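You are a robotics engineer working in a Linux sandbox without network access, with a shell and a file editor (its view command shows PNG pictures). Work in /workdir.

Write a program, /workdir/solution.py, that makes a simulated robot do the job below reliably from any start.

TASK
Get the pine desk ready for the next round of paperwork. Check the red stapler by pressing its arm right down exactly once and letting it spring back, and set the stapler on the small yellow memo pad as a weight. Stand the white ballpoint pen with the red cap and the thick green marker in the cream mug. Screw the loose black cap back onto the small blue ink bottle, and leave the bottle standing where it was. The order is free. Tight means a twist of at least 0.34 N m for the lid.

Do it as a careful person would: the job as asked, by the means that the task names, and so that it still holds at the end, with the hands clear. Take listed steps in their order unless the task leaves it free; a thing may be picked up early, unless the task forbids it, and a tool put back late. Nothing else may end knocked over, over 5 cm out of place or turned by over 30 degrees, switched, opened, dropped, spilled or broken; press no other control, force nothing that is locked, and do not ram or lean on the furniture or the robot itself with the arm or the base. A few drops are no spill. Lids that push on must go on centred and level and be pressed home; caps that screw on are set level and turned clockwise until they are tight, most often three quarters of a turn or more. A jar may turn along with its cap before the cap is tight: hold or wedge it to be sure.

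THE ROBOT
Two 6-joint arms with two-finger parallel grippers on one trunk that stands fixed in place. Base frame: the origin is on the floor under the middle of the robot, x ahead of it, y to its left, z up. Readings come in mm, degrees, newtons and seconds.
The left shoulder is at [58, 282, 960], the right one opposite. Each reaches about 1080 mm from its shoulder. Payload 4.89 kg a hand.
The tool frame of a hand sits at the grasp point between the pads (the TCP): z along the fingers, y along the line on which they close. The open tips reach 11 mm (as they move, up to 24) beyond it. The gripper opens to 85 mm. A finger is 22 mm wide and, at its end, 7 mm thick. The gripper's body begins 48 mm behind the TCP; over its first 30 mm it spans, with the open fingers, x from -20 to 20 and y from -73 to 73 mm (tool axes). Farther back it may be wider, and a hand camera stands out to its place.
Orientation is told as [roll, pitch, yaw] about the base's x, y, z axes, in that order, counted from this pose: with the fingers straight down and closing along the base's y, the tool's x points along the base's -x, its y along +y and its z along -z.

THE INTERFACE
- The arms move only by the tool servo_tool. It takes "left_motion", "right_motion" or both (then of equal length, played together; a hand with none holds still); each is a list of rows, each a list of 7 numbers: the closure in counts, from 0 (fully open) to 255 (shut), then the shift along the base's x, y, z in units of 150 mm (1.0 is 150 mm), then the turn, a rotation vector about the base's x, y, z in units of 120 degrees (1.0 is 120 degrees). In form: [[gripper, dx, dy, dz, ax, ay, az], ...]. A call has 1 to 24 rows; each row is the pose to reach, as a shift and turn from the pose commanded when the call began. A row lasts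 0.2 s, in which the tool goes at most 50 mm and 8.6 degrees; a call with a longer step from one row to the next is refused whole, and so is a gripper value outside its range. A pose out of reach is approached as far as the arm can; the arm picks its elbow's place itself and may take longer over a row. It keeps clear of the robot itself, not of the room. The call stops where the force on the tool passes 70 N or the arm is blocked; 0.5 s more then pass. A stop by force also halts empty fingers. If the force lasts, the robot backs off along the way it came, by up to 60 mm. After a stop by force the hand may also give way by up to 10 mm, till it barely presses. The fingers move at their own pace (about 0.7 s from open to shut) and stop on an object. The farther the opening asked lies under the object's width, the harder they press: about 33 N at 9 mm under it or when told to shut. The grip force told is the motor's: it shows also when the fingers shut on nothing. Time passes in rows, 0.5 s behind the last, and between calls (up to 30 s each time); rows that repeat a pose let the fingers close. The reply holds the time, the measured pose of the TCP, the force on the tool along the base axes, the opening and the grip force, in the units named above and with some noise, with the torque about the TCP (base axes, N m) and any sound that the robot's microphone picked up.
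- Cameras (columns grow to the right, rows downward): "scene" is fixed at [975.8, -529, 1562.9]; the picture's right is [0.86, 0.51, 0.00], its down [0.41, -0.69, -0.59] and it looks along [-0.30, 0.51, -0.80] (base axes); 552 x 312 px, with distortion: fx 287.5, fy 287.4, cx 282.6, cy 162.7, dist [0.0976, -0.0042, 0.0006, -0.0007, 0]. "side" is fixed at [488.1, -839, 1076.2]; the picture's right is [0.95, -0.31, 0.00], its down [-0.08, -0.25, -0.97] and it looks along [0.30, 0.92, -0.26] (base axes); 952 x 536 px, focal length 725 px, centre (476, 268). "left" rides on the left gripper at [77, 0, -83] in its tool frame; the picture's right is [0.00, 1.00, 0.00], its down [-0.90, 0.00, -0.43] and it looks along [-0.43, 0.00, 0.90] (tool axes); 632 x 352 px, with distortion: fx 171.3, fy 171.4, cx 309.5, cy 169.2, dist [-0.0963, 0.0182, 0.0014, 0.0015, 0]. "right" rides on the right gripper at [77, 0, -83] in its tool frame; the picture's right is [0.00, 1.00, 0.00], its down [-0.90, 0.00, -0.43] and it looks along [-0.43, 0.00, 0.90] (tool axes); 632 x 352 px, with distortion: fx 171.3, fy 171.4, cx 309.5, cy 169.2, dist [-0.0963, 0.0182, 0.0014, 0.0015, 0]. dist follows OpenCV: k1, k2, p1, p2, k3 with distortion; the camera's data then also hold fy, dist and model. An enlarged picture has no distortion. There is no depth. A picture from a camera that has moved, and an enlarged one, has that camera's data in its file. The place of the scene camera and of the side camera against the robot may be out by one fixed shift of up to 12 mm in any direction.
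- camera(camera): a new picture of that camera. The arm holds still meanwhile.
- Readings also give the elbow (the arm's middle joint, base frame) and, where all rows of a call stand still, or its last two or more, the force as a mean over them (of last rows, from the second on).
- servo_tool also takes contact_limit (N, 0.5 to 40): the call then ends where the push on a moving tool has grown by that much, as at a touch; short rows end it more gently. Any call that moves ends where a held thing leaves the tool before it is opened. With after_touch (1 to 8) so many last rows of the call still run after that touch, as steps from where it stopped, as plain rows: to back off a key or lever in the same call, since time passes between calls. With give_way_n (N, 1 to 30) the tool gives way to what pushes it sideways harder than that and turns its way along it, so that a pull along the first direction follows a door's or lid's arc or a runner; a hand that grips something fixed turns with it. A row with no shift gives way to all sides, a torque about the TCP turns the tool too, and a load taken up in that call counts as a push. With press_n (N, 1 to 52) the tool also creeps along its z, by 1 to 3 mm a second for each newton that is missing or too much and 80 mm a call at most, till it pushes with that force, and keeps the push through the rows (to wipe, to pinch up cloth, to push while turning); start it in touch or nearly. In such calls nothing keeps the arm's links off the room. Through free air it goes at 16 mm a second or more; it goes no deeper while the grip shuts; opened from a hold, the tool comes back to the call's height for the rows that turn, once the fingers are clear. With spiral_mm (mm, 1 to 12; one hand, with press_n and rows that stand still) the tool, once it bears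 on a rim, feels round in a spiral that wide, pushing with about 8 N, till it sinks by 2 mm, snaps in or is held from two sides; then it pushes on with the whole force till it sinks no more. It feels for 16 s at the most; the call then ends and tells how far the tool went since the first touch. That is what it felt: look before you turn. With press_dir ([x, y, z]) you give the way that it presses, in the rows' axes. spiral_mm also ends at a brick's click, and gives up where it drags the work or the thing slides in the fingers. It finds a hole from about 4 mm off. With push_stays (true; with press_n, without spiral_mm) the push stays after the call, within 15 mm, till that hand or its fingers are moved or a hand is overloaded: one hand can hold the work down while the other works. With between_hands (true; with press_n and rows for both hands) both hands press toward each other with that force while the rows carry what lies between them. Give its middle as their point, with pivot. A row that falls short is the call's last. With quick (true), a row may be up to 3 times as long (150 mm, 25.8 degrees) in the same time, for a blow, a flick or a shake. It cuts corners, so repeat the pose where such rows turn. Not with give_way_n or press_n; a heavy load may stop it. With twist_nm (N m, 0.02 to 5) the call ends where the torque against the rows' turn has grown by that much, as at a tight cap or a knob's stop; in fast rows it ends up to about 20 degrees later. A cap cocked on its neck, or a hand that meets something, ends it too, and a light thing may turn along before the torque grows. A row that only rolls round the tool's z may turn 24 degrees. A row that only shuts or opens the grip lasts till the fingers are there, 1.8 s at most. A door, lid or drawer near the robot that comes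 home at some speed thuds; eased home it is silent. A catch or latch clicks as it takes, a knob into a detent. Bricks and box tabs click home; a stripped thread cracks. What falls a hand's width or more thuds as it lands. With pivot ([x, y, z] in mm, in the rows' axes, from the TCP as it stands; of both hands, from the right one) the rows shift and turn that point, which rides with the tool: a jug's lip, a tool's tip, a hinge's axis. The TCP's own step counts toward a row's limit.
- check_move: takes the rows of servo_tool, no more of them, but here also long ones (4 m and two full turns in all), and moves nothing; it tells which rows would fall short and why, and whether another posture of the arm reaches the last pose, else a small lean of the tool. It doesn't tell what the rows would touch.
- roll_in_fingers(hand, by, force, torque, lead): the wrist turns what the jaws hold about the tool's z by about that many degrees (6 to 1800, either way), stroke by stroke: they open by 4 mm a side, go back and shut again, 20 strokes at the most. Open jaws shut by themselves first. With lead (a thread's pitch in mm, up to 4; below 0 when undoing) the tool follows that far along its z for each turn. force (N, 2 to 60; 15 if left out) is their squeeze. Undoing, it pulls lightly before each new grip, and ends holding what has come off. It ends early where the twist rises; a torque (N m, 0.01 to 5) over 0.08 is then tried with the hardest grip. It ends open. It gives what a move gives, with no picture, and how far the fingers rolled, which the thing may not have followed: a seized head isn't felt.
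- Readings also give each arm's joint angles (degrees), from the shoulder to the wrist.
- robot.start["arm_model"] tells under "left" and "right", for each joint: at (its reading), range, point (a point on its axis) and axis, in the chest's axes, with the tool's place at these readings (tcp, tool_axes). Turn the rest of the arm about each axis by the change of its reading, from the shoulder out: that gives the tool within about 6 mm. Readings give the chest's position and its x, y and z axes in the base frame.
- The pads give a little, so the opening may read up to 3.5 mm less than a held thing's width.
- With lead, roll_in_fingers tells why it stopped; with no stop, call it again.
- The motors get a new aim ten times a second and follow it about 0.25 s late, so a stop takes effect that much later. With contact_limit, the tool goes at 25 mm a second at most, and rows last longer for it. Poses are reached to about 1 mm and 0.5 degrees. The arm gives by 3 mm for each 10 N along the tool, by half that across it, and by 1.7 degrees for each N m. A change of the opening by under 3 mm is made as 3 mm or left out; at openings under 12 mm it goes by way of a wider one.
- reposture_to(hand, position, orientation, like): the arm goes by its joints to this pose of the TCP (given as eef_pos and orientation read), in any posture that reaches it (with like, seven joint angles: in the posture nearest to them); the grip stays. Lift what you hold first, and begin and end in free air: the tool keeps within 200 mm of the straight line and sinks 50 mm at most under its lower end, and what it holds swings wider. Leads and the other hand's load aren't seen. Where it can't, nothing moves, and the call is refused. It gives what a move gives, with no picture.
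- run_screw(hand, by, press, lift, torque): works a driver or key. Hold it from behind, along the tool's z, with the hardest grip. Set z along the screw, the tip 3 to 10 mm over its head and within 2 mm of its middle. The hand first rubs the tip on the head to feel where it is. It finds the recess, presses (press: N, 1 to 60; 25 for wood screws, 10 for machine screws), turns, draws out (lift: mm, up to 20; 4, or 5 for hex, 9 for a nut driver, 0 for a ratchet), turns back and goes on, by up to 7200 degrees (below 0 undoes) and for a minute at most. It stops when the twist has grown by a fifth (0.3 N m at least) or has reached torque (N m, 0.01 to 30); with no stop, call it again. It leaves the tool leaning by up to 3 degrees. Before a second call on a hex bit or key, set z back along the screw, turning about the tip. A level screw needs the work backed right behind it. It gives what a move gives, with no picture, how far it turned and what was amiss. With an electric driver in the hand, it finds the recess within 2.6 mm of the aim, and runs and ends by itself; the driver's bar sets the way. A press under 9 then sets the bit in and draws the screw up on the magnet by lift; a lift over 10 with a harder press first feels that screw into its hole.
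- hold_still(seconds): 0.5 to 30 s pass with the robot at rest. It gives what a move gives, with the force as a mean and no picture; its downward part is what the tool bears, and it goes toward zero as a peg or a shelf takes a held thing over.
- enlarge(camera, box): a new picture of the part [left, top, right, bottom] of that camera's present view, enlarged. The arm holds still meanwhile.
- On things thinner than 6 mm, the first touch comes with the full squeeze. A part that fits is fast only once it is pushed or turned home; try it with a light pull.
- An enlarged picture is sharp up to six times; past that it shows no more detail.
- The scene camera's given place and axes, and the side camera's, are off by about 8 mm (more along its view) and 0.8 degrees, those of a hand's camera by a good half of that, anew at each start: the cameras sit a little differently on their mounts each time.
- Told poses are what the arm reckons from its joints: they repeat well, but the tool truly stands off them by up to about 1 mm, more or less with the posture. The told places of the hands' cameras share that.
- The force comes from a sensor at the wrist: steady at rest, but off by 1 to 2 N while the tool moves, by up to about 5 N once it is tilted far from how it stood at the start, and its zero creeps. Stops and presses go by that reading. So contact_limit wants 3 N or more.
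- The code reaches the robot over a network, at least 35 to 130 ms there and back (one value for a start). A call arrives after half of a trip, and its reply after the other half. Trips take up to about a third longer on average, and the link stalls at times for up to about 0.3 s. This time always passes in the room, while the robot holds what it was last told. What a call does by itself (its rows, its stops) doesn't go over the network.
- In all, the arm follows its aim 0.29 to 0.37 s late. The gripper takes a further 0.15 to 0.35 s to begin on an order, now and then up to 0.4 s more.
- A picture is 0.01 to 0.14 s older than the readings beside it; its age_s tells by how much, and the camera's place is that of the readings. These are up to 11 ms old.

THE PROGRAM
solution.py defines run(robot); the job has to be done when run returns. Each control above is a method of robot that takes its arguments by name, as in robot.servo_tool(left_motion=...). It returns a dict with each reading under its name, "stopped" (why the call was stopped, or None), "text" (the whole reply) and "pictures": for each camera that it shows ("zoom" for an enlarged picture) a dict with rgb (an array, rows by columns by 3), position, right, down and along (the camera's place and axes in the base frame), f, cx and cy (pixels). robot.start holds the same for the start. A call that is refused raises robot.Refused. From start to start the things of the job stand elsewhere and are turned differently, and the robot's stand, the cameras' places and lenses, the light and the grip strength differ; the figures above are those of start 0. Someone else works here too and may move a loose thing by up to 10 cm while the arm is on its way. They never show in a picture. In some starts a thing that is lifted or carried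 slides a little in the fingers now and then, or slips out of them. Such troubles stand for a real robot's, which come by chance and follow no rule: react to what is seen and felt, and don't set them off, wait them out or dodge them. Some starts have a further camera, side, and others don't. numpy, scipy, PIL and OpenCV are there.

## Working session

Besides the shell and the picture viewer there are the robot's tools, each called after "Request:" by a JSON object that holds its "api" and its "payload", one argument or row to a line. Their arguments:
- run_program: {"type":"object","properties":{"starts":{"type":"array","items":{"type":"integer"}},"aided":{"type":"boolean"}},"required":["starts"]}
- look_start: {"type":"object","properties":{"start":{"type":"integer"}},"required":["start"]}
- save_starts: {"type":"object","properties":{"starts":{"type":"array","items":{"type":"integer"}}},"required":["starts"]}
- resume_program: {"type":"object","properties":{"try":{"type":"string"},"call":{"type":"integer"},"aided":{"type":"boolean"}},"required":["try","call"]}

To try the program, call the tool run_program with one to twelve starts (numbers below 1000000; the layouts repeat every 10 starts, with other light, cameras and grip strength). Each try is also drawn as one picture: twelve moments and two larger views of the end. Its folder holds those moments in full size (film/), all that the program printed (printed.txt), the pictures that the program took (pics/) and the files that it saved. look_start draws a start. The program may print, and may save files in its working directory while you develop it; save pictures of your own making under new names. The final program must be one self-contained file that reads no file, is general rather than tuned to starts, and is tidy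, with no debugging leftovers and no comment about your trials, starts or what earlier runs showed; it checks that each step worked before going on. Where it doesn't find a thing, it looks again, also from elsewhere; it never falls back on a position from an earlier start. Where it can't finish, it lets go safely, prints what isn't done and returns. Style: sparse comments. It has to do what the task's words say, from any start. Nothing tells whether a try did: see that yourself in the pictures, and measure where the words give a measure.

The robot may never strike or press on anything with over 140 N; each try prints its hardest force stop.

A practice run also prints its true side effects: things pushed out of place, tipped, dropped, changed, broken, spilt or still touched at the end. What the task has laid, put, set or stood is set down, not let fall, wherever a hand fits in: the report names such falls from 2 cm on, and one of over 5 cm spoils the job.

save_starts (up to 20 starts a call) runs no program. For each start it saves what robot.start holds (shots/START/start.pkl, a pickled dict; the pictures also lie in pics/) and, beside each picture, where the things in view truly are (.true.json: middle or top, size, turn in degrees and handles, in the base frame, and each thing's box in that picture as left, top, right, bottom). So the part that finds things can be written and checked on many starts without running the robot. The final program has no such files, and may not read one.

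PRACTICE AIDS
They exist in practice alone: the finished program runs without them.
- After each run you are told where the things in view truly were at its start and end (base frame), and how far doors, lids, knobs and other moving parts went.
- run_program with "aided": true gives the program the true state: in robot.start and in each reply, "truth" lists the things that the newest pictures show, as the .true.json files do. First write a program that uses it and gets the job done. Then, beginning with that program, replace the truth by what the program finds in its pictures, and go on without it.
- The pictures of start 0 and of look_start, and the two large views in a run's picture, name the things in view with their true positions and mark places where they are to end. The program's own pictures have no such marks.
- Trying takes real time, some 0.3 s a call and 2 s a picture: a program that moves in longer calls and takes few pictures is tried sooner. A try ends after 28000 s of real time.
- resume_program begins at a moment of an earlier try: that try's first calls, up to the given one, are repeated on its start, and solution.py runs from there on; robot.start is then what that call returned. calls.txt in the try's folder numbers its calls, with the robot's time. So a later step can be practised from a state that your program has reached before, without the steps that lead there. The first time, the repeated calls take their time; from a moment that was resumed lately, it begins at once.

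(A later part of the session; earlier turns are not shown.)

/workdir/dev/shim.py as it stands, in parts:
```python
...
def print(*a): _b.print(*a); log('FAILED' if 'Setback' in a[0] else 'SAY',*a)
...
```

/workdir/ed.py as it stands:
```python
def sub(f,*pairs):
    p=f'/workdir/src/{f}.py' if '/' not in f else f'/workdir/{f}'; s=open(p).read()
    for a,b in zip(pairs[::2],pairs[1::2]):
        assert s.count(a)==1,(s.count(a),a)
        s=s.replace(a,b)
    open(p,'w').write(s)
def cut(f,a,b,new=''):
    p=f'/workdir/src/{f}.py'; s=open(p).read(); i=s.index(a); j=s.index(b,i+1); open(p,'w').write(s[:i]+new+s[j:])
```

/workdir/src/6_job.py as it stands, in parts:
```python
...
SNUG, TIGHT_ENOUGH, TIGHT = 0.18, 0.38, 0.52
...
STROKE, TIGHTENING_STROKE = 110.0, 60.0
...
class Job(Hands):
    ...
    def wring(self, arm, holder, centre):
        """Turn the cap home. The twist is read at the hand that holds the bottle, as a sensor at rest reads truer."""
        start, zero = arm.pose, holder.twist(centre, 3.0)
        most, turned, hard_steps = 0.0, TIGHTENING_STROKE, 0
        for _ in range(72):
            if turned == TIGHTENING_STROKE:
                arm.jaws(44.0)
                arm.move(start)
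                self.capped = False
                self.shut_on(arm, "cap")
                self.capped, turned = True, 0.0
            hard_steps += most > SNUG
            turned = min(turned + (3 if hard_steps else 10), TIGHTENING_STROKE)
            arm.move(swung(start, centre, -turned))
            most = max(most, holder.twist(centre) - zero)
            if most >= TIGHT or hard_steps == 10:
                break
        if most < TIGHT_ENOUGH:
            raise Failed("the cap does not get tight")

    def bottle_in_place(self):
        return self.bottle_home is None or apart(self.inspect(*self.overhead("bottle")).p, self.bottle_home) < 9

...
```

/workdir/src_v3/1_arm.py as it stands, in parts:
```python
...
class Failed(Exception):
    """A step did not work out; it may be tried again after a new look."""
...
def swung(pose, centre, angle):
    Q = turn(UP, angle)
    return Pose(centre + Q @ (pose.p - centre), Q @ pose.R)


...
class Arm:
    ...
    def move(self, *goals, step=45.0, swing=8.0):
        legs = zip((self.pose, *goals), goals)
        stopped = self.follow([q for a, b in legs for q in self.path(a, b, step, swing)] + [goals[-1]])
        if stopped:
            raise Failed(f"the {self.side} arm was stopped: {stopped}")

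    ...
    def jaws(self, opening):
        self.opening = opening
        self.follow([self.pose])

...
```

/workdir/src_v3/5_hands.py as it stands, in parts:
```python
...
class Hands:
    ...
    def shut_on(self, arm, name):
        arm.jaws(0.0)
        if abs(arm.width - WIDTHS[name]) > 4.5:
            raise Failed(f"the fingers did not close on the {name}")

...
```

Request:
{"api": "run_program", "payload": {
  "starts": [40,41,42,43,44,45,46,47,48,49]
}}

```text
start 40: the program ran to its end; ended at 384 s after 232 calls; force stops 0; side effects: none; picture: runs/034_start40/film.png
truly, at the start (base frame, mm): stapler arm middle [843.0, -35.0, 780.0], turned to -0.0 degrees (shut 0.0, open 7.0); stapler middle [849.0, -35.0, 761.0], turned -92.0 degrees; memo pad middle [874.0, 134.0, 748.0], turned -92.0 degrees; ballpoint pen middle [736.0, -140.0, 748.0], turned 88.0 degrees; mug top [783.0, -233.0, 751.0], turned -92.0 degrees; marker middle [777.0, -373.0, 751.0], turned 96.0 degrees; ink bottle middle [748.0, 312.0, 770.0], turned -30.0 degrees; mug middle [782.0, -251.0, 791.0], turned -92.0 degrees; lid middle [743.0, 98.0, 749.0], turned -92.0 degrees; tape dispenser middle [790.0, 601.0, 775.0], turned 178.0 degrees; tape roll middle [791.0, 638.0, 784.0], turned -92.0 degrees; green phone stand back rest middle [981.0, 218.0, 794.0], turned to 27.0 degrees (shut 10.0, open 84.0); letter middle [932.0, 570.0, 797.0], turned -2.0 degrees; letter middle [932.0, 580.0, 805.0], turned -2.0 degrees; clipboard jaw middle [935.0, 656.0, 1004.0], turned to -0.0 degrees (shut 0.0, open 22.0); letter middle [933.0, 590.0, 812.0], turned -2.0 degrees
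truly, at the end (base frame, mm): stapler arm middle [873.0, 127.0, 788.0], turned to -0.0 degrees (shut 0.0, open 7.0); stapler middle [873.0, 133.0, 769.0], turned -2.0 degrees; memo pad middle [874.0, 135.0, 748.0], turned -92.0 degrees; ballpoint pen middle [773.0, -244.0, 812.0], turned -107.0 degrees; mug top [783.0, -233.0, 751.0], turned -92.0 degrees; marker middle [794.0, -231.0, 813.0], turned 126.0 degrees; ink bottle middle [748.0, 312.0, 770.0], turned -39.0 degrees; lid middle [748.0, 312.0, 795.0], turned 59.0 degrees; mug middle [782.0, -251.0, 791.0], turned -92.0 degrees; tape dispenser middle [790.0, 601.0, 775.0], turned 178.0 degrees
truly, parts that move: stapler arm turns from 0 (shut) to 7 (open) degrees: -0 at the start, -0 to 7.3 on the way, -0 at the end; green phone stand back rest turns from 10 (shut) to 84 (open) degrees: 27 at the start, 27 to 27 on the way, 27 at the end; clipboard jaw turns from 0 (shut) to 22 (open) degrees: -0 at the start, -0 to -0 on the way, -0 at the end; blue phone stand back rest turns from 10 (shut) to 84 (open) degrees: 27 at the start, 27 to 27 on the way, 27 at the end; mouse left button slides from 0 (shut) to 2 (open) mm: -0 at the start, -0 to -0 on the way, -0 at the end; mouse right button slides from 0 (shut) to 2 (open) mm: -0 at the start, -0 to -0 on the way, -0 at the end; memo holder jaw turns from 0 (shut) to 25 (open) degrees: -0 at the start, -0 to -0 on the way, -0 at the end; keyboard number pad zero key slides from 0 (shut) to 3 (open) mm: -0 at the start, -0 to -0 on the way, -0 at the end
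The desk is ready.

start 41: the program ran to its end; ended at 449 s after 275 calls; force stops 0; side effects: none; picture: runs/034_start41/film.png
truly, at the start (base frame, mm): stapler arm middle [856.0, -112.0, 795.0], turned to -0.0 degrees (shut 0.0, open 7.0); stapler middle [862.0, -113.0, 776.0], turned -97.0 degrees; memo pad middle [902.0, 53.0, 763.0], turned -97.0 degrees; ballpoint pen middle [740.0, -208.0, 764.0], turned 83.0 degrees; mug top [779.0, -305.0, 766.0], turned -97.0 degrees; marker middle [841.0, -495.0, 766.0], turned 117.0 degrees; ink bottle middle [934.0, 262.0, 785.0], turned -4.0 degrees; mug middle [777.0, -322.0, 806.0], turned -97.0 degrees; blue phone stand back rest middle [962.0, -412.0, 809.0], turned to 27.0 degrees (shut 10.0, open 84.0); lid middle [768.0, 29.0, 764.0], turned -97.0 degrees; blue phone stand middle [962.0, -412.0, 766.0], turned -112.0 degrees
truly, at the end (base frame, mm): stapler arm middle [893.0, 52.0, 803.0], turned to -0.0 degrees (shut 0.0, open 7.0); stapler middle [899.0, 54.0, 784.0], turned -70.0 degrees; memo pad middle [904.0, 56.0, 763.0], turned -98.0 degrees; ballpoint pen middle [789.0, -323.0, 830.0], turned -14.0 degrees; mug top [779.0, -305.0, 766.0], turned -97.0 degrees; marker middle [788.0, -309.0, 828.0], turned -109.0 degrees; ink bottle middle [934.0, 262.0, 785.0], turned -68.0 degrees; mug middle [777.0, -322.0, 806.0], turned -97.0 degrees
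truly, parts that move: stapler arm turns from 0 (shut) to 7 (open) degrees: -0 at the start, -0 to 7.3 on the way, -0 at the end; blue phone stand back rest turns from 10 (shut) to 84 (open) degrees: 27 at the start, 27 to 27 on the way, 27 at the end; mouse left button slides from 0 (shut) to 2 (open) mm: -0 at the start, -0 to -0 on the way, -0 at the end; mouse right button slides from 0 (shut) to 2 (open) mm: -0 at the start, -0 to -0 on the way, -0 at the end; memo holder jaw turns from 0 (shut) to 25 (open) degrees: -0 at the start, -0 to -0 on the way, -0 at the end; answering machine page key slides from 0 (shut) to 2 (open) mm: -0 at the start, -0 to -0 on the way, -0 at the end; keyboard number pad zero key slides from 0 (shut) to 3 (open) mm: -0 at the start, -0 to -0 on the way, -0 at the end; keyboard right key slides from 0 (shut) to 3 (open) mm: -0 at the start, -0 to -0 on the way, -0 at the end
Setback: the right arm was stopped: stopped in row 11 (right hand): the held thing left the tool; the commanded pose is now the measured one
The desk is ready.

start 42: the program ran to its end; ended at 431 s after 262 calls; force stops 0; side effects: none; picture: runs/034_start42/film.png
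truly, at the start (base frame, mm): stapler arm middle [905.0, -22.0, 777.0], turned to -0.0 degrees (shut 0.0, open 7.0); stapler middle [911.0, -22.0, 757.0], turned -93.0 degrees; memo pad middle [941.0, 146.0, 744.0], turned -93.0 degrees; ballpoint pen middle [795.0, -125.0, 745.0], turned 87.0 degrees; mug top [840.0, -219.0, 747.0], turned -93.0 degrees; marker middle [817.0, -610.0, 747.0], turned 70.0 degrees; ink bottle middle [898.0, 385.0, 767.0], turned -133.0 degrees; lid middle [809.0, 114.0, 746.0], turned -93.0 degrees; mug middle [839.0, -236.0, 788.0], turned -93.0 degrees; green phone stand back rest middle [1051.0, 227.0, 790.0], turned to 27.0 degrees (shut 10.0, open 84.0); green phone stand middle [1051.0, 227.0, 747.0], turned -93.0 degrees
truly, at the end (base frame, mm): stapler arm middle [938.0, 142.0, 785.0], turned to -0.0 degrees (shut 0.0, open 7.0); stapler middle [941.0, 147.0, 765.0], turned -33.0 degrees; memo pad middle [941.0, 146.0, 744.0], turned -93.0 degrees; ballpoint pen middle [848.0, -207.0, 808.0], turned 88.0 degrees; mug top [840.0, -219.0, 747.0], turned -93.0 degrees; marker middle [850.0, -220.0, 810.0], turned 45.0 degrees; ink bottle middle [898.0, 385.0, 767.0], turned -139.0 degrees; mug middle [839.0, -236.0, 788.0], turned -93.0 degrees; lid middle [898.0, 385.0, 791.0], turned 57.0 degrees
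truly, parts that move: stapler arm turns from 0 (shut) to 7 (open) degrees: -0 at the start, -0 to 7.3 on the way, -0 at the end; green phone stand back rest turns from 10 (shut) to 84 (open) degrees: 27 at the start, 27 to 27 on the way, 27 at the end; blue phone stand back rest turns from 10 (shut) to 84 (open) degrees: 27 at the start, 27 to 27 on the way, 27 at the end; mouse left button slides from 0 (shut) to 2 (open) mm: -0 at the start, -0 to -0 on the way, -0 at the end; mouse right button slides from 0 (shut) to 2 (open) mm: -0 at the start, -0 to -0 on the way, -0 at the end; keyboard number pad zero key slides from 0 (shut) to 3 (open) mm: -0 at the start, -0 to -0 on the way, -0 at the end; keyboard number pad three key slides from 0 (shut) to 3 (open) mm: -0 at the start, -0 to -0 on the way, -0 at the end; keyboard number pad two key slides from 0 (shut) to 3 (open) mm: -0 at the start, -0 to -0 on the way, -0 at the end
Setback: the right arm was stopped: stopped in row 4 (right hand): the held thing left the tool; the commanded pose is now the measured one
The desk is ready.

start 43: the program ran to its end; ended at 451 s after 275 calls; force stops 0; side effects: none; picture: runs/034_start43/film.png
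truly, at the start (base frame, mm): stapler arm middle [882.0, -78.0, 780.0], turned to -0.0 degrees (shut 0.0, open 7.0); stapler middle [888.0, -79.0, 760.0], turned -97.0 degrees; memo pad middle [928.0, 87.0, 747.0], turned -97.0 degrees; ballpoint pen middle [766.0, -175.0, 748.0], turned 83.0 degrees; mug top [806.0, -271.0, 750.0], turned -97.0 degrees; marker middle [815.0, -573.0, 750.0], turned 9.0 degrees; ink bottle middle [834.0, 265.0, 770.0], turned -176.0 degrees; mug middle [803.0, -289.0, 791.0], turned -97.0 degrees; blue phone stand back rest middle [989.0, -378.0, 793.0], turned to 27.0 degrees (shut 10.0, open 84.0); blue phone stand middle [989.0, -378.0, 750.0], turned -112.0 degrees; lid middle [794.0, 63.0, 749.0], turned -97.0 degrees; mouse middle [1012.0, -527.0, 764.0], turned -72.0 degrees; mouse pad middle [1002.0, -525.0, 745.0], turned -97.0 degrees; mouse left button middle [1035.0, -507.0, 774.0], slid to -0.0 (shut 0.0, open 2.0); mouse right button middle [1042.0, -528.0, 774.0], slid to -0.0 (shut 0.0, open 2.0)
truly, at the end (base frame, mm): stapler arm middle [920.0, 84.0, 788.0], turned to -0.0 degrees (shut 0.0, open 7.0); stapler middle [926.0, 87.0, 768.0], turned -66.0 degrees; memo pad middle [928.0, 87.0, 747.0], turned -97.0 degrees; ballpoint pen middle [815.0, -281.0, 811.0], turned -40.0 degrees; mug top [805.0, -271.0, 750.0], turned -97.0 degrees; marker middle [816.0, -268.0, 812.0], turned -40.0 degrees; ink bottle middle [836.0, 263.0, 770.0], turned 157.0 degrees; mug middle [803.0, -289.0, 791.0], turned -97.0 degrees; lid middle [836.0, 263.0, 794.0], turned 65.0 degrees
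truly, parts that move: stapler arm turns from 0 (shut) to 7 (open) degrees: -0 at the start, -0 to 7.3 on the way, -0 at the end; blue phone stand back rest turns from 10 (shut) to 84 (open) degrees: 27 at the start, 27 to 27 on the way, 27 at the end; mouse left button slides from 0 (shut) to 2 (open) mm: -0 at the start, -0 to -0 on the way, -0 at the end; mouse right button slides from 0 (shut) to 2 (open) mm: -0 at the start, -0 to -0 on the way, -0 at the end; memo holder jaw turns from 0 (shut) to 25 (open) degrees: -0 at the start, -0 to -0 on the way, -0 at the end; answering machine page key slides from 0 (shut) to 2 (open) mm: -0 at the start, -0 to -0 on the way, -0 at the end; keyboard number pad zero key slides from 0 (shut) to 3 (open) mm: -0 at the start, -0 to -0 on the way, -0 at the end; keyboard right key slides from 0 (shut) to 3 (open) mm: -0 at the start, -0 to -0 on the way, -0 at the end
Setback: the right arm was stopped: stopped in row 7 (right hand): the held thing left the tool; the commanded pose is now the measured one
The desk is ready.

start 44: the program ran to its end; ended at 398 s after 230 calls; force stops 0; side effects: none; picture: runs/034_start44/film.png
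truly, at the start (base frame, mm): stapler arm middle [886.0, -35.0, 784.0], turned to -0.0 degrees (shut 0.0, open 7.0); stapler middle [893.0, -35.0, 765.0], turned -91.0 degrees; memo pad middle [917.0, 135.0, 752.0], turned -91.0 degrees; ballpoint pen middle [780.0, -141.0, 753.0], turned 89.0 degrees; mug top [828.0, -233.0, 755.0], turned -91.0 degrees; marker middle [744.0, -610.0, 755.0], turned -18.0 degrees; ink bottle middle [802.0, 390.0, 774.0], turned -75.0 degrees; mug middle [827.0, -251.0, 795.0], turned -91.0 degrees; lid middle [786.0, 98.0, 753.0], turned -91.0 degrees; blue phone stand back rest middle [1020.0, -323.0, 798.0], turned to 27.0 degrees (shut 10.0, open 84.0)
truly, at the end (base frame, mm): stapler arm middle [914.0, 128.0, 792.0], turned to -0.0 degrees (shut 0.0, open 7.0); stapler middle [917.0, 133.0, 773.0], turned -32.0 degrees; memo pad middle [916.0, 134.0, 752.0], turned -91.0 degrees; ballpoint pen middle [820.0, -244.0, 815.0], turned -93.0 degrees; mug top [828.0, -233.0, 755.0], turned -91.0 degrees; marker middle [843.0, -238.0, 821.0], turned -78.0 degrees; ink bottle middle [801.0, 390.0, 774.0], turned -86.0 degrees; lid middle [801.0, 390.0, 799.0], turned 54.0 degrees; mug middle [827.0, -251.0, 795.0], turned -91.0 degrees
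truly, parts that move: stapler arm turns from 0 (shut) to 7 (open) degrees: -0 at the start, -0 to 7.3 on the way, -0 at the end; blue phone stand back rest turns from 10 (shut) to 84 (open) degrees: 27 at the start, 27 to 27 on the way, 27 at the end; mouse left button slides from 0 (shut) to 2 (open) mm: -0 at the start, -0 to -0 on the way, -0 at the end; mouse right button slides from 0 (shut) to 2 (open) mm: -0 at the start, -0 to -0 on the way, -0 at the end; memo holder jaw turns from 0 (shut) to 25 (open) degrees: -0 at the start, -0 to -0 on the way, -0 at the end; keyboard number pad zero key slides from 0 (shut) to 3 (open) mm: -0 at the start, -0 to -0 on the way, -0 at the end; keyboard number pad three key slides from 0 (shut) to 3 (open) mm: -0 at the start, -0 to -0 on the way, -0 at the end; keyboard number pad two key slides from 0 (shut) to 3 (open) mm: -0 at the start, -0 to -0 on the way, -0 at the end
The desk is ready.

start 45: the program ran to its end; ended at 434 s after 263 calls; force stops 0; side effects: none; picture: runs/034_start45/film.png
truly, at the start (base frame, mm): stapler arm middle [848.0, 122.0, 783.0], turned to -0.0 degrees (shut 0.0, open 7.0); stapler middle [854.0, 123.0, 764.0], turned -85.0 degrees; memo pad middle [859.0, 294.0, 751.0], turned -85.0 degrees; ballpoint pen middle [754.0, 5.0, 752.0], turned 95.0 degrees; mug top [812.0, -82.0, 754.0], turned -85.0 degrees; marker middle [940.0, -311.0, 754.0], turned 173.0 degrees; ink bottle middle [723.0, 398.0, 773.0], turned -110.0 degrees; mug middle [813.0, -99.0, 794.0], turned -85.0 degrees; lid middle [733.0, 243.0, 752.0], turned -85.0 degrees
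truly, at the end (base frame, mm): stapler arm middle [859.0, 288.0, 791.0], turned to -0.0 degrees (shut 0.0, open 7.0); stapler middle [859.0, 294.0, 772.0], turned 5.0 degrees; memo pad middle [859.0, 294.0, 751.0], turned -85.0 degrees; ballpoint pen middle [821.0, -90.0, 814.0], turned -45.0 degrees; mug top [812.0, -82.0, 754.0], turned -85.0 degrees; marker middle [822.0, -76.0, 816.0], turned -144.0 degrees; ink bottle middle [723.0, 397.0, 773.0], turned -110.0 degrees; lid middle [723.0, 397.0, 798.0], turned 73.0 degrees
truly, parts that move: stapler arm turns from 0 (shut) to 7 (open) degrees: -0 at the start, -0 to 7.3 on the way, -0 at the end; pine desk right first drawer slides from 0 (shut) to 400 (open) mm: 0 at the start, 0 to 0 on the way, 0 at the end; mouse right button slides from 0 (shut) to 2 (open) mm: -0 at the start, -0 to -0 on the way, -0 at the end; mouse left button slides from 0 (shut) to 2 (open) mm: -0 at the start, -0 to -0 on the way, -0 at the end; memo holder jaw turns from 0 (shut) to 25 (open) degrees: -0 at the start, -0 to -0 on the way, -0 at the end; blue phone stand back rest turns from 10 (shut) to 84 (open) degrees: 27 at the start, 27 to 27 on the way, 27 at the end; keyboard number pad zero key slides from 0 (shut) to 3 (open) mm: -0 at the start, -0 to -0 on the way, -0 at the end; keyboard right key slides from 0 (shut) to 3 (open) mm: -0 at the start, -0 to -0 on the way, -0 at the end
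Setback: the right arm was stopped: stopped in row 6 (right hand): the held thing left the tool; the commanded pose is now the measured one
The desk is ready.

start 46: the program ran to its end; ended at 385 s after 238 calls; force stops 0; side effects: none; picture: runs/034_start46/film.png
truly, at the start (base frame, mm): stapler arm middle [907.0, -30.0, 790.0], turned to -0.0 degrees (shut 0.0, open 7.0); stapler middle [913.0, -30.0, 771.0], turned -94.0 degrees; memo pad middle [946.0, 138.0, 758.0], turned -94.0 degrees; ballpoint pen middle [794.0, -130.0, 758.0], turned 86.0 degrees; mug top [837.0, -225.0, 761.0], turned -94.0 degrees; marker middle [885.0, -394.0, 761.0], turned -126.0 degrees; ink bottle middle [946.0, 352.0, 780.0], turned -72.0 degrees; lid middle [813.0, 108.0, 759.0], turned -94.0 degrees; mug middle [836.0, -243.0, 801.0], turned -94.0 degrees; tape dispenser middle [884.0, 608.0, 785.0], turned 176.0 degrees
truly, at the end (base frame, mm): stapler arm middle [940.0, 134.0, 798.0], turned to -0.0 degrees (shut 0.0, open 7.0); stapler middle [946.0, 137.0, 779.0], turned -64.0 degrees; memo pad middle [946.0, 137.0, 758.0], turned -94.0 degrees; ballpoint pen middle [827.0, -214.0, 821.0], turned 90.0 degrees; mug top [837.0, -225.0, 761.0], turned -94.0 degrees; marker middle [849.0, -219.0, 824.0], turned 78.0 degrees; ink bottle middle [945.0, 351.0, 780.0], turned -82.0 degrees; mug middle [836.0, -243.0, 801.0], turned -94.0 degrees
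truly, parts that move: stapler arm turns from 0 (shut) to 7 (open) degrees: -0 at the start, -0 to 7.3 on the way, -0 at the end; blue phone stand back rest turns from 10 (shut) to 84 (open) degrees: 27 at the start, 27 to 27 on the way, 27 at the end; mouse left button slides from 0 (shut) to 2 (open) mm: -0 at the start, -0 to -0 on the way, -0 at the end; mouse right button slides from 0 (shut) to 2 (open) mm: -0 at the start, -0 to -0 on the way, -0 at the end; memo holder jaw turns from 0 (shut) to 25 (open) degrees: -0 at the start, -0 to -0 on the way, -0 at the end; keyboard number pad zero key slides from 0 (shut) to 3 (open) mm: -0 at the start, -0 to -0 on the way, -0 at the end; keyboard number pad three key slides from 0 (shut) to 3 (open) mm: -0 at the start, -0 to -0 on the way, -0 at the end; keyboard number pad two key slides from 0 (shut) to 3 (open) mm: -0 at the start, -0 to -0 on the way, -0 at the end
The desk is ready.

start 47: the program ran to its end; ended at 388 s after 230 calls; force stops 0; side effects: none; picture: runs/034_start47/film.png
truly, at the start (base frame, mm): stapler arm middle [848.0, -38.0, 786.0], turned to -0.0 degrees (shut 0.0, open 7.0); stapler middle [854.0, -38.0, 766.0], turned -92.0 degrees; memo pad middle [881.0, 131.0, 753.0], turned -92.0 degrees; ballpoint pen middle [740.0, -143.0, 754.0], turned 88.0 degrees; mug top [786.0, -236.0, 756.0], turned -92.0 degrees; marker middle [750.0, -603.0, 756.0], turned -40.0 degrees; ink bottle middle [749.0, 379.0, 776.0], turned 104.0 degrees; mug middle [785.0, -254.0, 797.0], turned -92.0 degrees; lid middle [749.0, 96.0, 755.0], turned -92.0 degrees
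truly, at the end (base frame, mm): stapler arm middle [880.0, 125.0, 794.0], turned to -0.0 degrees (shut 0.0, open 7.0); stapler middle [880.0, 131.0, 774.0], turned -2.0 degrees; memo pad middle [881.0, 131.0, 753.0], turned -92.0 degrees; ballpoint pen middle [793.0, -247.0, 817.0], turned -43.0 degrees; mug top [786.0, -236.0, 756.0], turned -92.0 degrees; marker middle [803.0, -235.0, 823.0], turned -61.0 degrees; ink bottle middle [748.0, 380.0, 776.0], turned 96.0 degrees; lid middle [748.0, 380.0, 800.0], turned 91.0 degrees; mug middle [785.0, -254.0, 797.0], turned -92.0 degrees
truly, parts that move: stapler arm turns from 0 (shut) to 7 (open) degrees: -0 at the start, -0 to 7.3 on the way, -0 at the end; blue phone stand back rest turns from 10 (shut) to 84 (open) degrees: 27 at the start, 27 to 27 on the way, 27 at the end; mouse left button slides from 0 (shut) to 2 (open) mm: -0 at the start, -0 to -0 on the way, -0 at the end; mouse right button slides from 0 (shut) to 2 (open) mm: -0 at the start, -0 to -0 on the way, -0 at the end; memo holder jaw turns from 0 (shut) to 25 (open) degrees: -0 at the start, -0 to -0 on the way, -0 at the end; keyboard number pad zero key slides from 0 (shut) to 3 (open) mm: -0 at the start, -0 to -0 on the way, -0 at the end; keyboard number pad three key slides from 0 (shut) to 3 (open) mm: -0 at the start, -0 to -0 on the way, -0 at the end; keyboard number pad two key slides from 0 (shut) to 3 (open) mm: -0 at the start, -0 to -0 on the way, -0 at the end
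The desk is ready.

start 48: the program ran to its end; ended at 517 s after 317 calls; force stops 0; side effects: none; picture: runs/034_start48/film.png
truly, at the start (base frame, mm): stapler arm middle [887.0, 21.0, 778.0], turned to -0.0 degrees (shut 0.0, open 7.0); stapler middle [893.0, 22.0, 759.0], turned -89.0 degrees; memo pad middle [910.0, 192.0, 746.0], turned -89.0 degrees; ballpoint pen middle [784.0, -89.0, 746.0], turned 91.0 degrees; mug top [836.0, -179.0, 749.0], turned -89.0 degrees; marker middle [812.0, -407.0, 749.0], turned 77.0 degrees; ink bottle middle [880.0, 288.0, 768.0], turned -51.0 degrees; mug middle [836.0, -197.0, 789.0], turned -89.0 degrees; lid middle [781.0, 150.0, 747.0], turned -89.0 degrees; green phone stand back rest middle [1014.0, 280.0, 792.0], turned to 27.0 degrees (shut 10.0, open 84.0); green phone stand middle [1014.0, 280.0, 749.0], turned -89.0 degrees; keyboard control key middle [1058.0, 226.0, 762.0], slid to -0.0 (shut 0.0, open 3.0); blue phone stand back rest middle [1032.0, -261.0, 792.0], turned to 27.0 degrees (shut 10.0, open 84.0)
truly, at the end (base frame, mm): stapler arm middle [910.0, 186.0, 786.0], turned to -0.0 degrees (shut 0.0, open 7.0); stapler middle [910.0, 192.0, 767.0], turned 1.0 degrees; memo pad middle [911.0, 192.0, 746.0], turned -89.0 degrees; ballpoint pen middle [846.0, -171.0, 809.0], turned 35.0 degrees; mug top [836.0, -179.0, 749.0], turned -89.0 degrees; marker middle [846.0, -184.0, 811.0], turned 90.0 degrees; ink bottle middle [879.0, 293.0, 768.0], turned -55.0 degrees; lid middle [879.0, 293.0, 793.0], turned 93.0 degrees; mug middle [836.0, -197.0, 789.0], turned -89.0 degrees
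truly, parts that move: stapler arm turns from 0 (shut) to 7 (open) degrees: -0 at the start, -0 to 7.3 on the way, -0 at the end; green phone stand back rest turns from 10 (shut) to 84 (open) degrees: 27 at the start, 27 to 27 on the way, 27 at the end; keyboard control key slides from 0 (shut) to 3 (open) mm: -0 at the start, -0 to -0 on the way, -0 at the end; blue phone stand back rest turns from 10 (shut) to 84 (open) degrees: 27 at the start, 27 to 27 on the way, 27 at the end; mouse left button slides from 0 (shut) to 2 (open) mm: -0 at the start, -0 to -0 on the way, -0 at the end; mouse right button slides from 0 (shut) to 2 (open) mm: -0 at the start, -0 to -0 on the way, -0 at the end; memo holder jaw turns from 0 (shut) to 25 (open) degrees: -0 at the start, -0 to -0 on the way, -0 at the end; pine desk right first drawer slides from 0 (shut) to 400 (open) mm: 0 at the start, 0 to 0 on the way, 0 at the end
Setback: the cap does not get tight
Setback: the marker is no longer under the hand
The desk is ready.

start 49: the program ran to its end; ended at 368 s after 223 calls; force stops 0; side effects: none; picture: runs/034_start49/film.png
truly, at the start (base frame, mm): stapler arm middle [871.0, 24.0, 791.0], turned to -0.0 degrees (shut 0.0, open 7.0); stapler middle [877.0, 24.0, 772.0], turned -93.0 degrees; memo pad middle [906.0, 193.0, 759.0], turned -93.0 degrees; ballpoint pen middle [762.0, -79.0, 759.0], turned 87.0 degrees; mug top [808.0, -173.0, 762.0], turned -93.0 degrees; marker middle [743.0, -536.0, 762.0], turned 71.0 degrees; ink bottle middle [887.0, 413.0, 781.0], turned -44.0 degrees; lid middle [774.0, 159.0, 760.0], turned -93.0 degrees; mug middle [807.0, -191.0, 802.0], turned -93.0 degrees
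truly, at the end (base frame, mm): stapler arm middle [901.0, 190.0, 799.0], turned to -0.0 degrees (shut 0.0, open 7.0); stapler middle [906.0, 192.0, 780.0], turned -63.0 degrees; memo pad middle [906.0, 193.0, 759.0], turned -93.0 degrees; ballpoint pen middle [825.0, -187.0, 827.0], turned 16.0 degrees; mug top [808.0, -173.0, 762.0], turned -93.0 degrees; marker middle [818.0, -171.0, 824.0], turned 89.0 degrees; ink bottle middle [887.0, 413.0, 781.0], turned -49.0 degrees; mug middle [807.0, -191.0, 802.0], turned -93.0 degrees; lid middle [887.0, 413.0, 806.0], turned 94.0 degrees
truly, parts that move: stapler arm turns from 0 (shut) to 7 (open) degrees: -0 at the start, -0 to 7.3 on the way, -0 at the end; mouse left button slides from 0 (shut) to 2 (open) mm: -0 at the start, -0 to -0 on the way, -0 at the end; mouse right button slides from 0 (shut) to 2 (open) mm: -0 at the start, -0 to -0 on the way, -0 at the end; blue phone stand back rest turns from 10 (shut) to 84 (open) degrees: 27 at the start, 27 to 27 on the way, 27 at the end; memo holder jaw turns from 0 (shut) to 25 (open) degrees: -0 at the start, -0 to -0 on the way, -0 at the end; pine desk right first drawer slides from 0 (shut) to 400 (open) mm: 0 at the start, 0 to 0 on the way, 0 at the end; keyboard number pad three key slides from 0 (shut) to 3 (open) mm: -0 at the start, -0 to -0 on the way, -0 at the end; keyboard number pad zero key slides from 0 (shut) to 3 (open) mm: -0 at the start, -0 to -0 on the way, -0 at the end
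The desk is ready.
```

View /workdir/runs/034_start41/film.png

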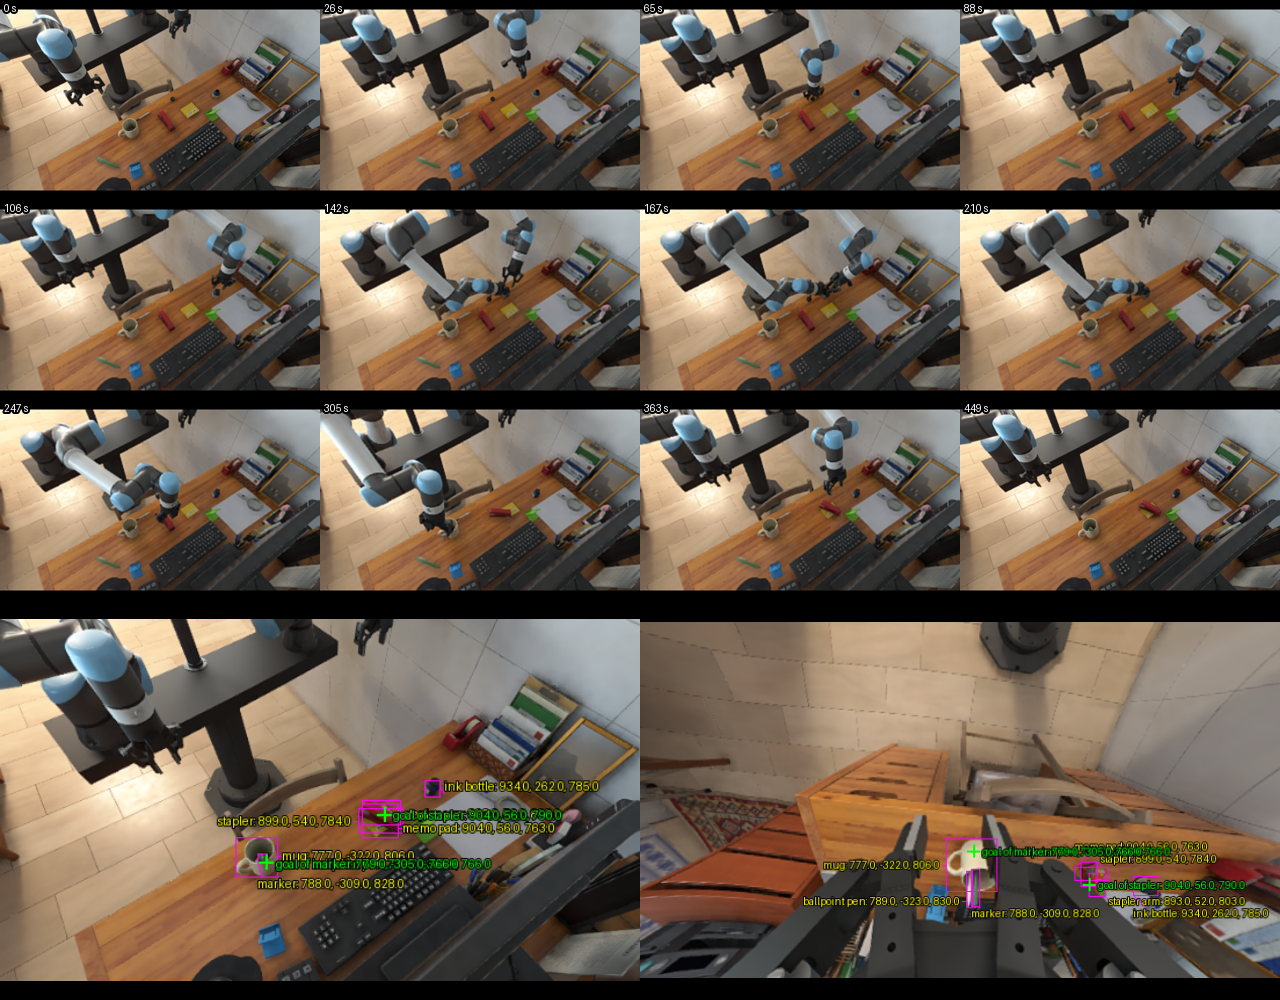

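```bash
cd /workdir; for s in 41 42 43 45 48; do echo $s; python3 - <<E
import itertools
L=[l.split() for l in open('runs/034_start$s/calls.txt') if l[0].isdigit()]
print(' '.join(f"{g[0][0]}{k[0]}" for k,g in ((k,list(g)) for k,g in itertools.groupby(L,key=lambda l:l[3])) if k!='servo_tool'))
E
done; grep -v -E '^[0-9]+ [0-9.]+ s \w+$' runs/034_start42/calls.txt | head -5
```

```text
41
3e 5e 7e 9e 11e 14e 16e 18e 20e 22e 27e 29e 32e 36e 55e 61e 64e 73e 79h 84h 86h 88h 90h 92h 94h 99h 101h 103h 105h 107h 109h 114h 116h 118h 120h 122h 124h 134e 136e 139e 147e 150e 153e 168e 171e 174e 183e 185e 187e 189e 191e 194e 196e 198e 200e 202e 204e 207e 210e 214e 220e 223e 225e 228e 233e 237e 239e 241e 243e 246e 251e 255e 257e 260e 262e 265e 267e 269e 271e
42
3e 5e 7e 9e 11e 14e 16e 18e 20e 22e 27e 29e 32e 36e 43e 49e 52e 61e 67h 72h 74h 76h 78h 80h 82h 87h 89h 91h 93h 95h 97h 102h 104h 106h 108h 110h 112h 122e 124e 127e 135e 138e 141e 158e 160e 163e 167e 172e 175e 177e 180e 185e 189e 191e 193e 195e 198e 206e 208e 210e 212e 214e 217e 219e 221e 223e 225e 228e 230e 233e 238e 242e 244e 247e 249e 252e 254e 256e 258e
43
3e 5e 7e 9e 11e 14e 16e 18e 20e 22e 27e 29e 32e 36e 49e 55e 58e 67e 73h 78h 80h 82h 84h 86h 88h 93h 95h 97h 99h 101h 103h 108h 110h 112h 114h 116h 118h 120h 122h 124h 134e 136e 139e 147e 150e 153e 168e 171e 174e 178e 184e 187e 189e 192e 201e 203e 205e 207e 209e 212e 214e 216e 218e 220e 223e 225e 228e 233e 237e 239e 241e 243e 246e 251e 255e 257e 260e 262e 265e 267e 269e 271e
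45
3e 5e 7e 9e 11e 14e 16e 18e 20e 22e 27e 29e 32e 36e 43e 49e 52e 61e 67h 72h 74h 76h 78h 80h 82h 87h 89h 91h 93h 95h 97h 102h 104h 106h 108h 110h 112h 114h 124e 126e 129e 137e 139e 142e 156e 158e 161e 165e 170e 173e 175e 178e 183e 187e 189e 191e 193e 196e 205e 207e 209e 211e 213e 216e 218e 220e 222e 224e 227e 230e 233e 238e 243e 245e 248e 250e 253e 255e 257e 259e
48
3e 5e 7e 9e 11e 14e 16e 18e 20e 22e 27e 29e 32e 36e 43e 49e 52e 61e 67h 72h 74h 76h 78h 80h 82h 87h 89h 91h 93h 95h 97h 99h 101h 103h 105h 107h 117e 119e 121e 123e 125e 128e 130e 132e 134e 136e 139e 145h 150h 152h 154h 156h 158h 160h 162h 164h 166h 168h 170h 180e 182e 185e 193e 195e 198e 215e 217e 220e 224e 229e 232e 234e 237e 243e 245e 247e 249e 251e 254e 256e 258e 260e 262e 265e 267e 270e 275e 279e 281e 283e 285e 288e 293e 297e 299e 302e 304e 307e 309e 311e 313e
```

```bash
cd /workdir && python3 - <<'E'
from ed import sub,cut
cut('6_job','        most, turned, hard_steps = 0.0','    def bottle_in_place','''        twist, turned, firm_steps = 0.0, TIGHTENING_STROKE, 0
        for _ in range(72):
            if turned == TIGHTENING_STROKE:
                arm.jaws(44.0)
                arm.move(start)
                self.capped = False
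                self.shut_on(arm, "cap")
                self.capped, turned = True, 0.0
            turned = min(turned + (3 if twist > SNUG else 10), TIGHTENING_STROKE)
            arm.move(swung(start, centre, -turned))
            twist = holder.twist(centre) - zero
            firm_steps += twist >= TIGHT_ENOUGH
            if twist >= TIGHT or firm_steps == 5:  # a weak grip slips before the twist gets any higher
                return
        raise Failed("the cap does not get tight")

''')
E
./mk
```

```text
(no output)
```

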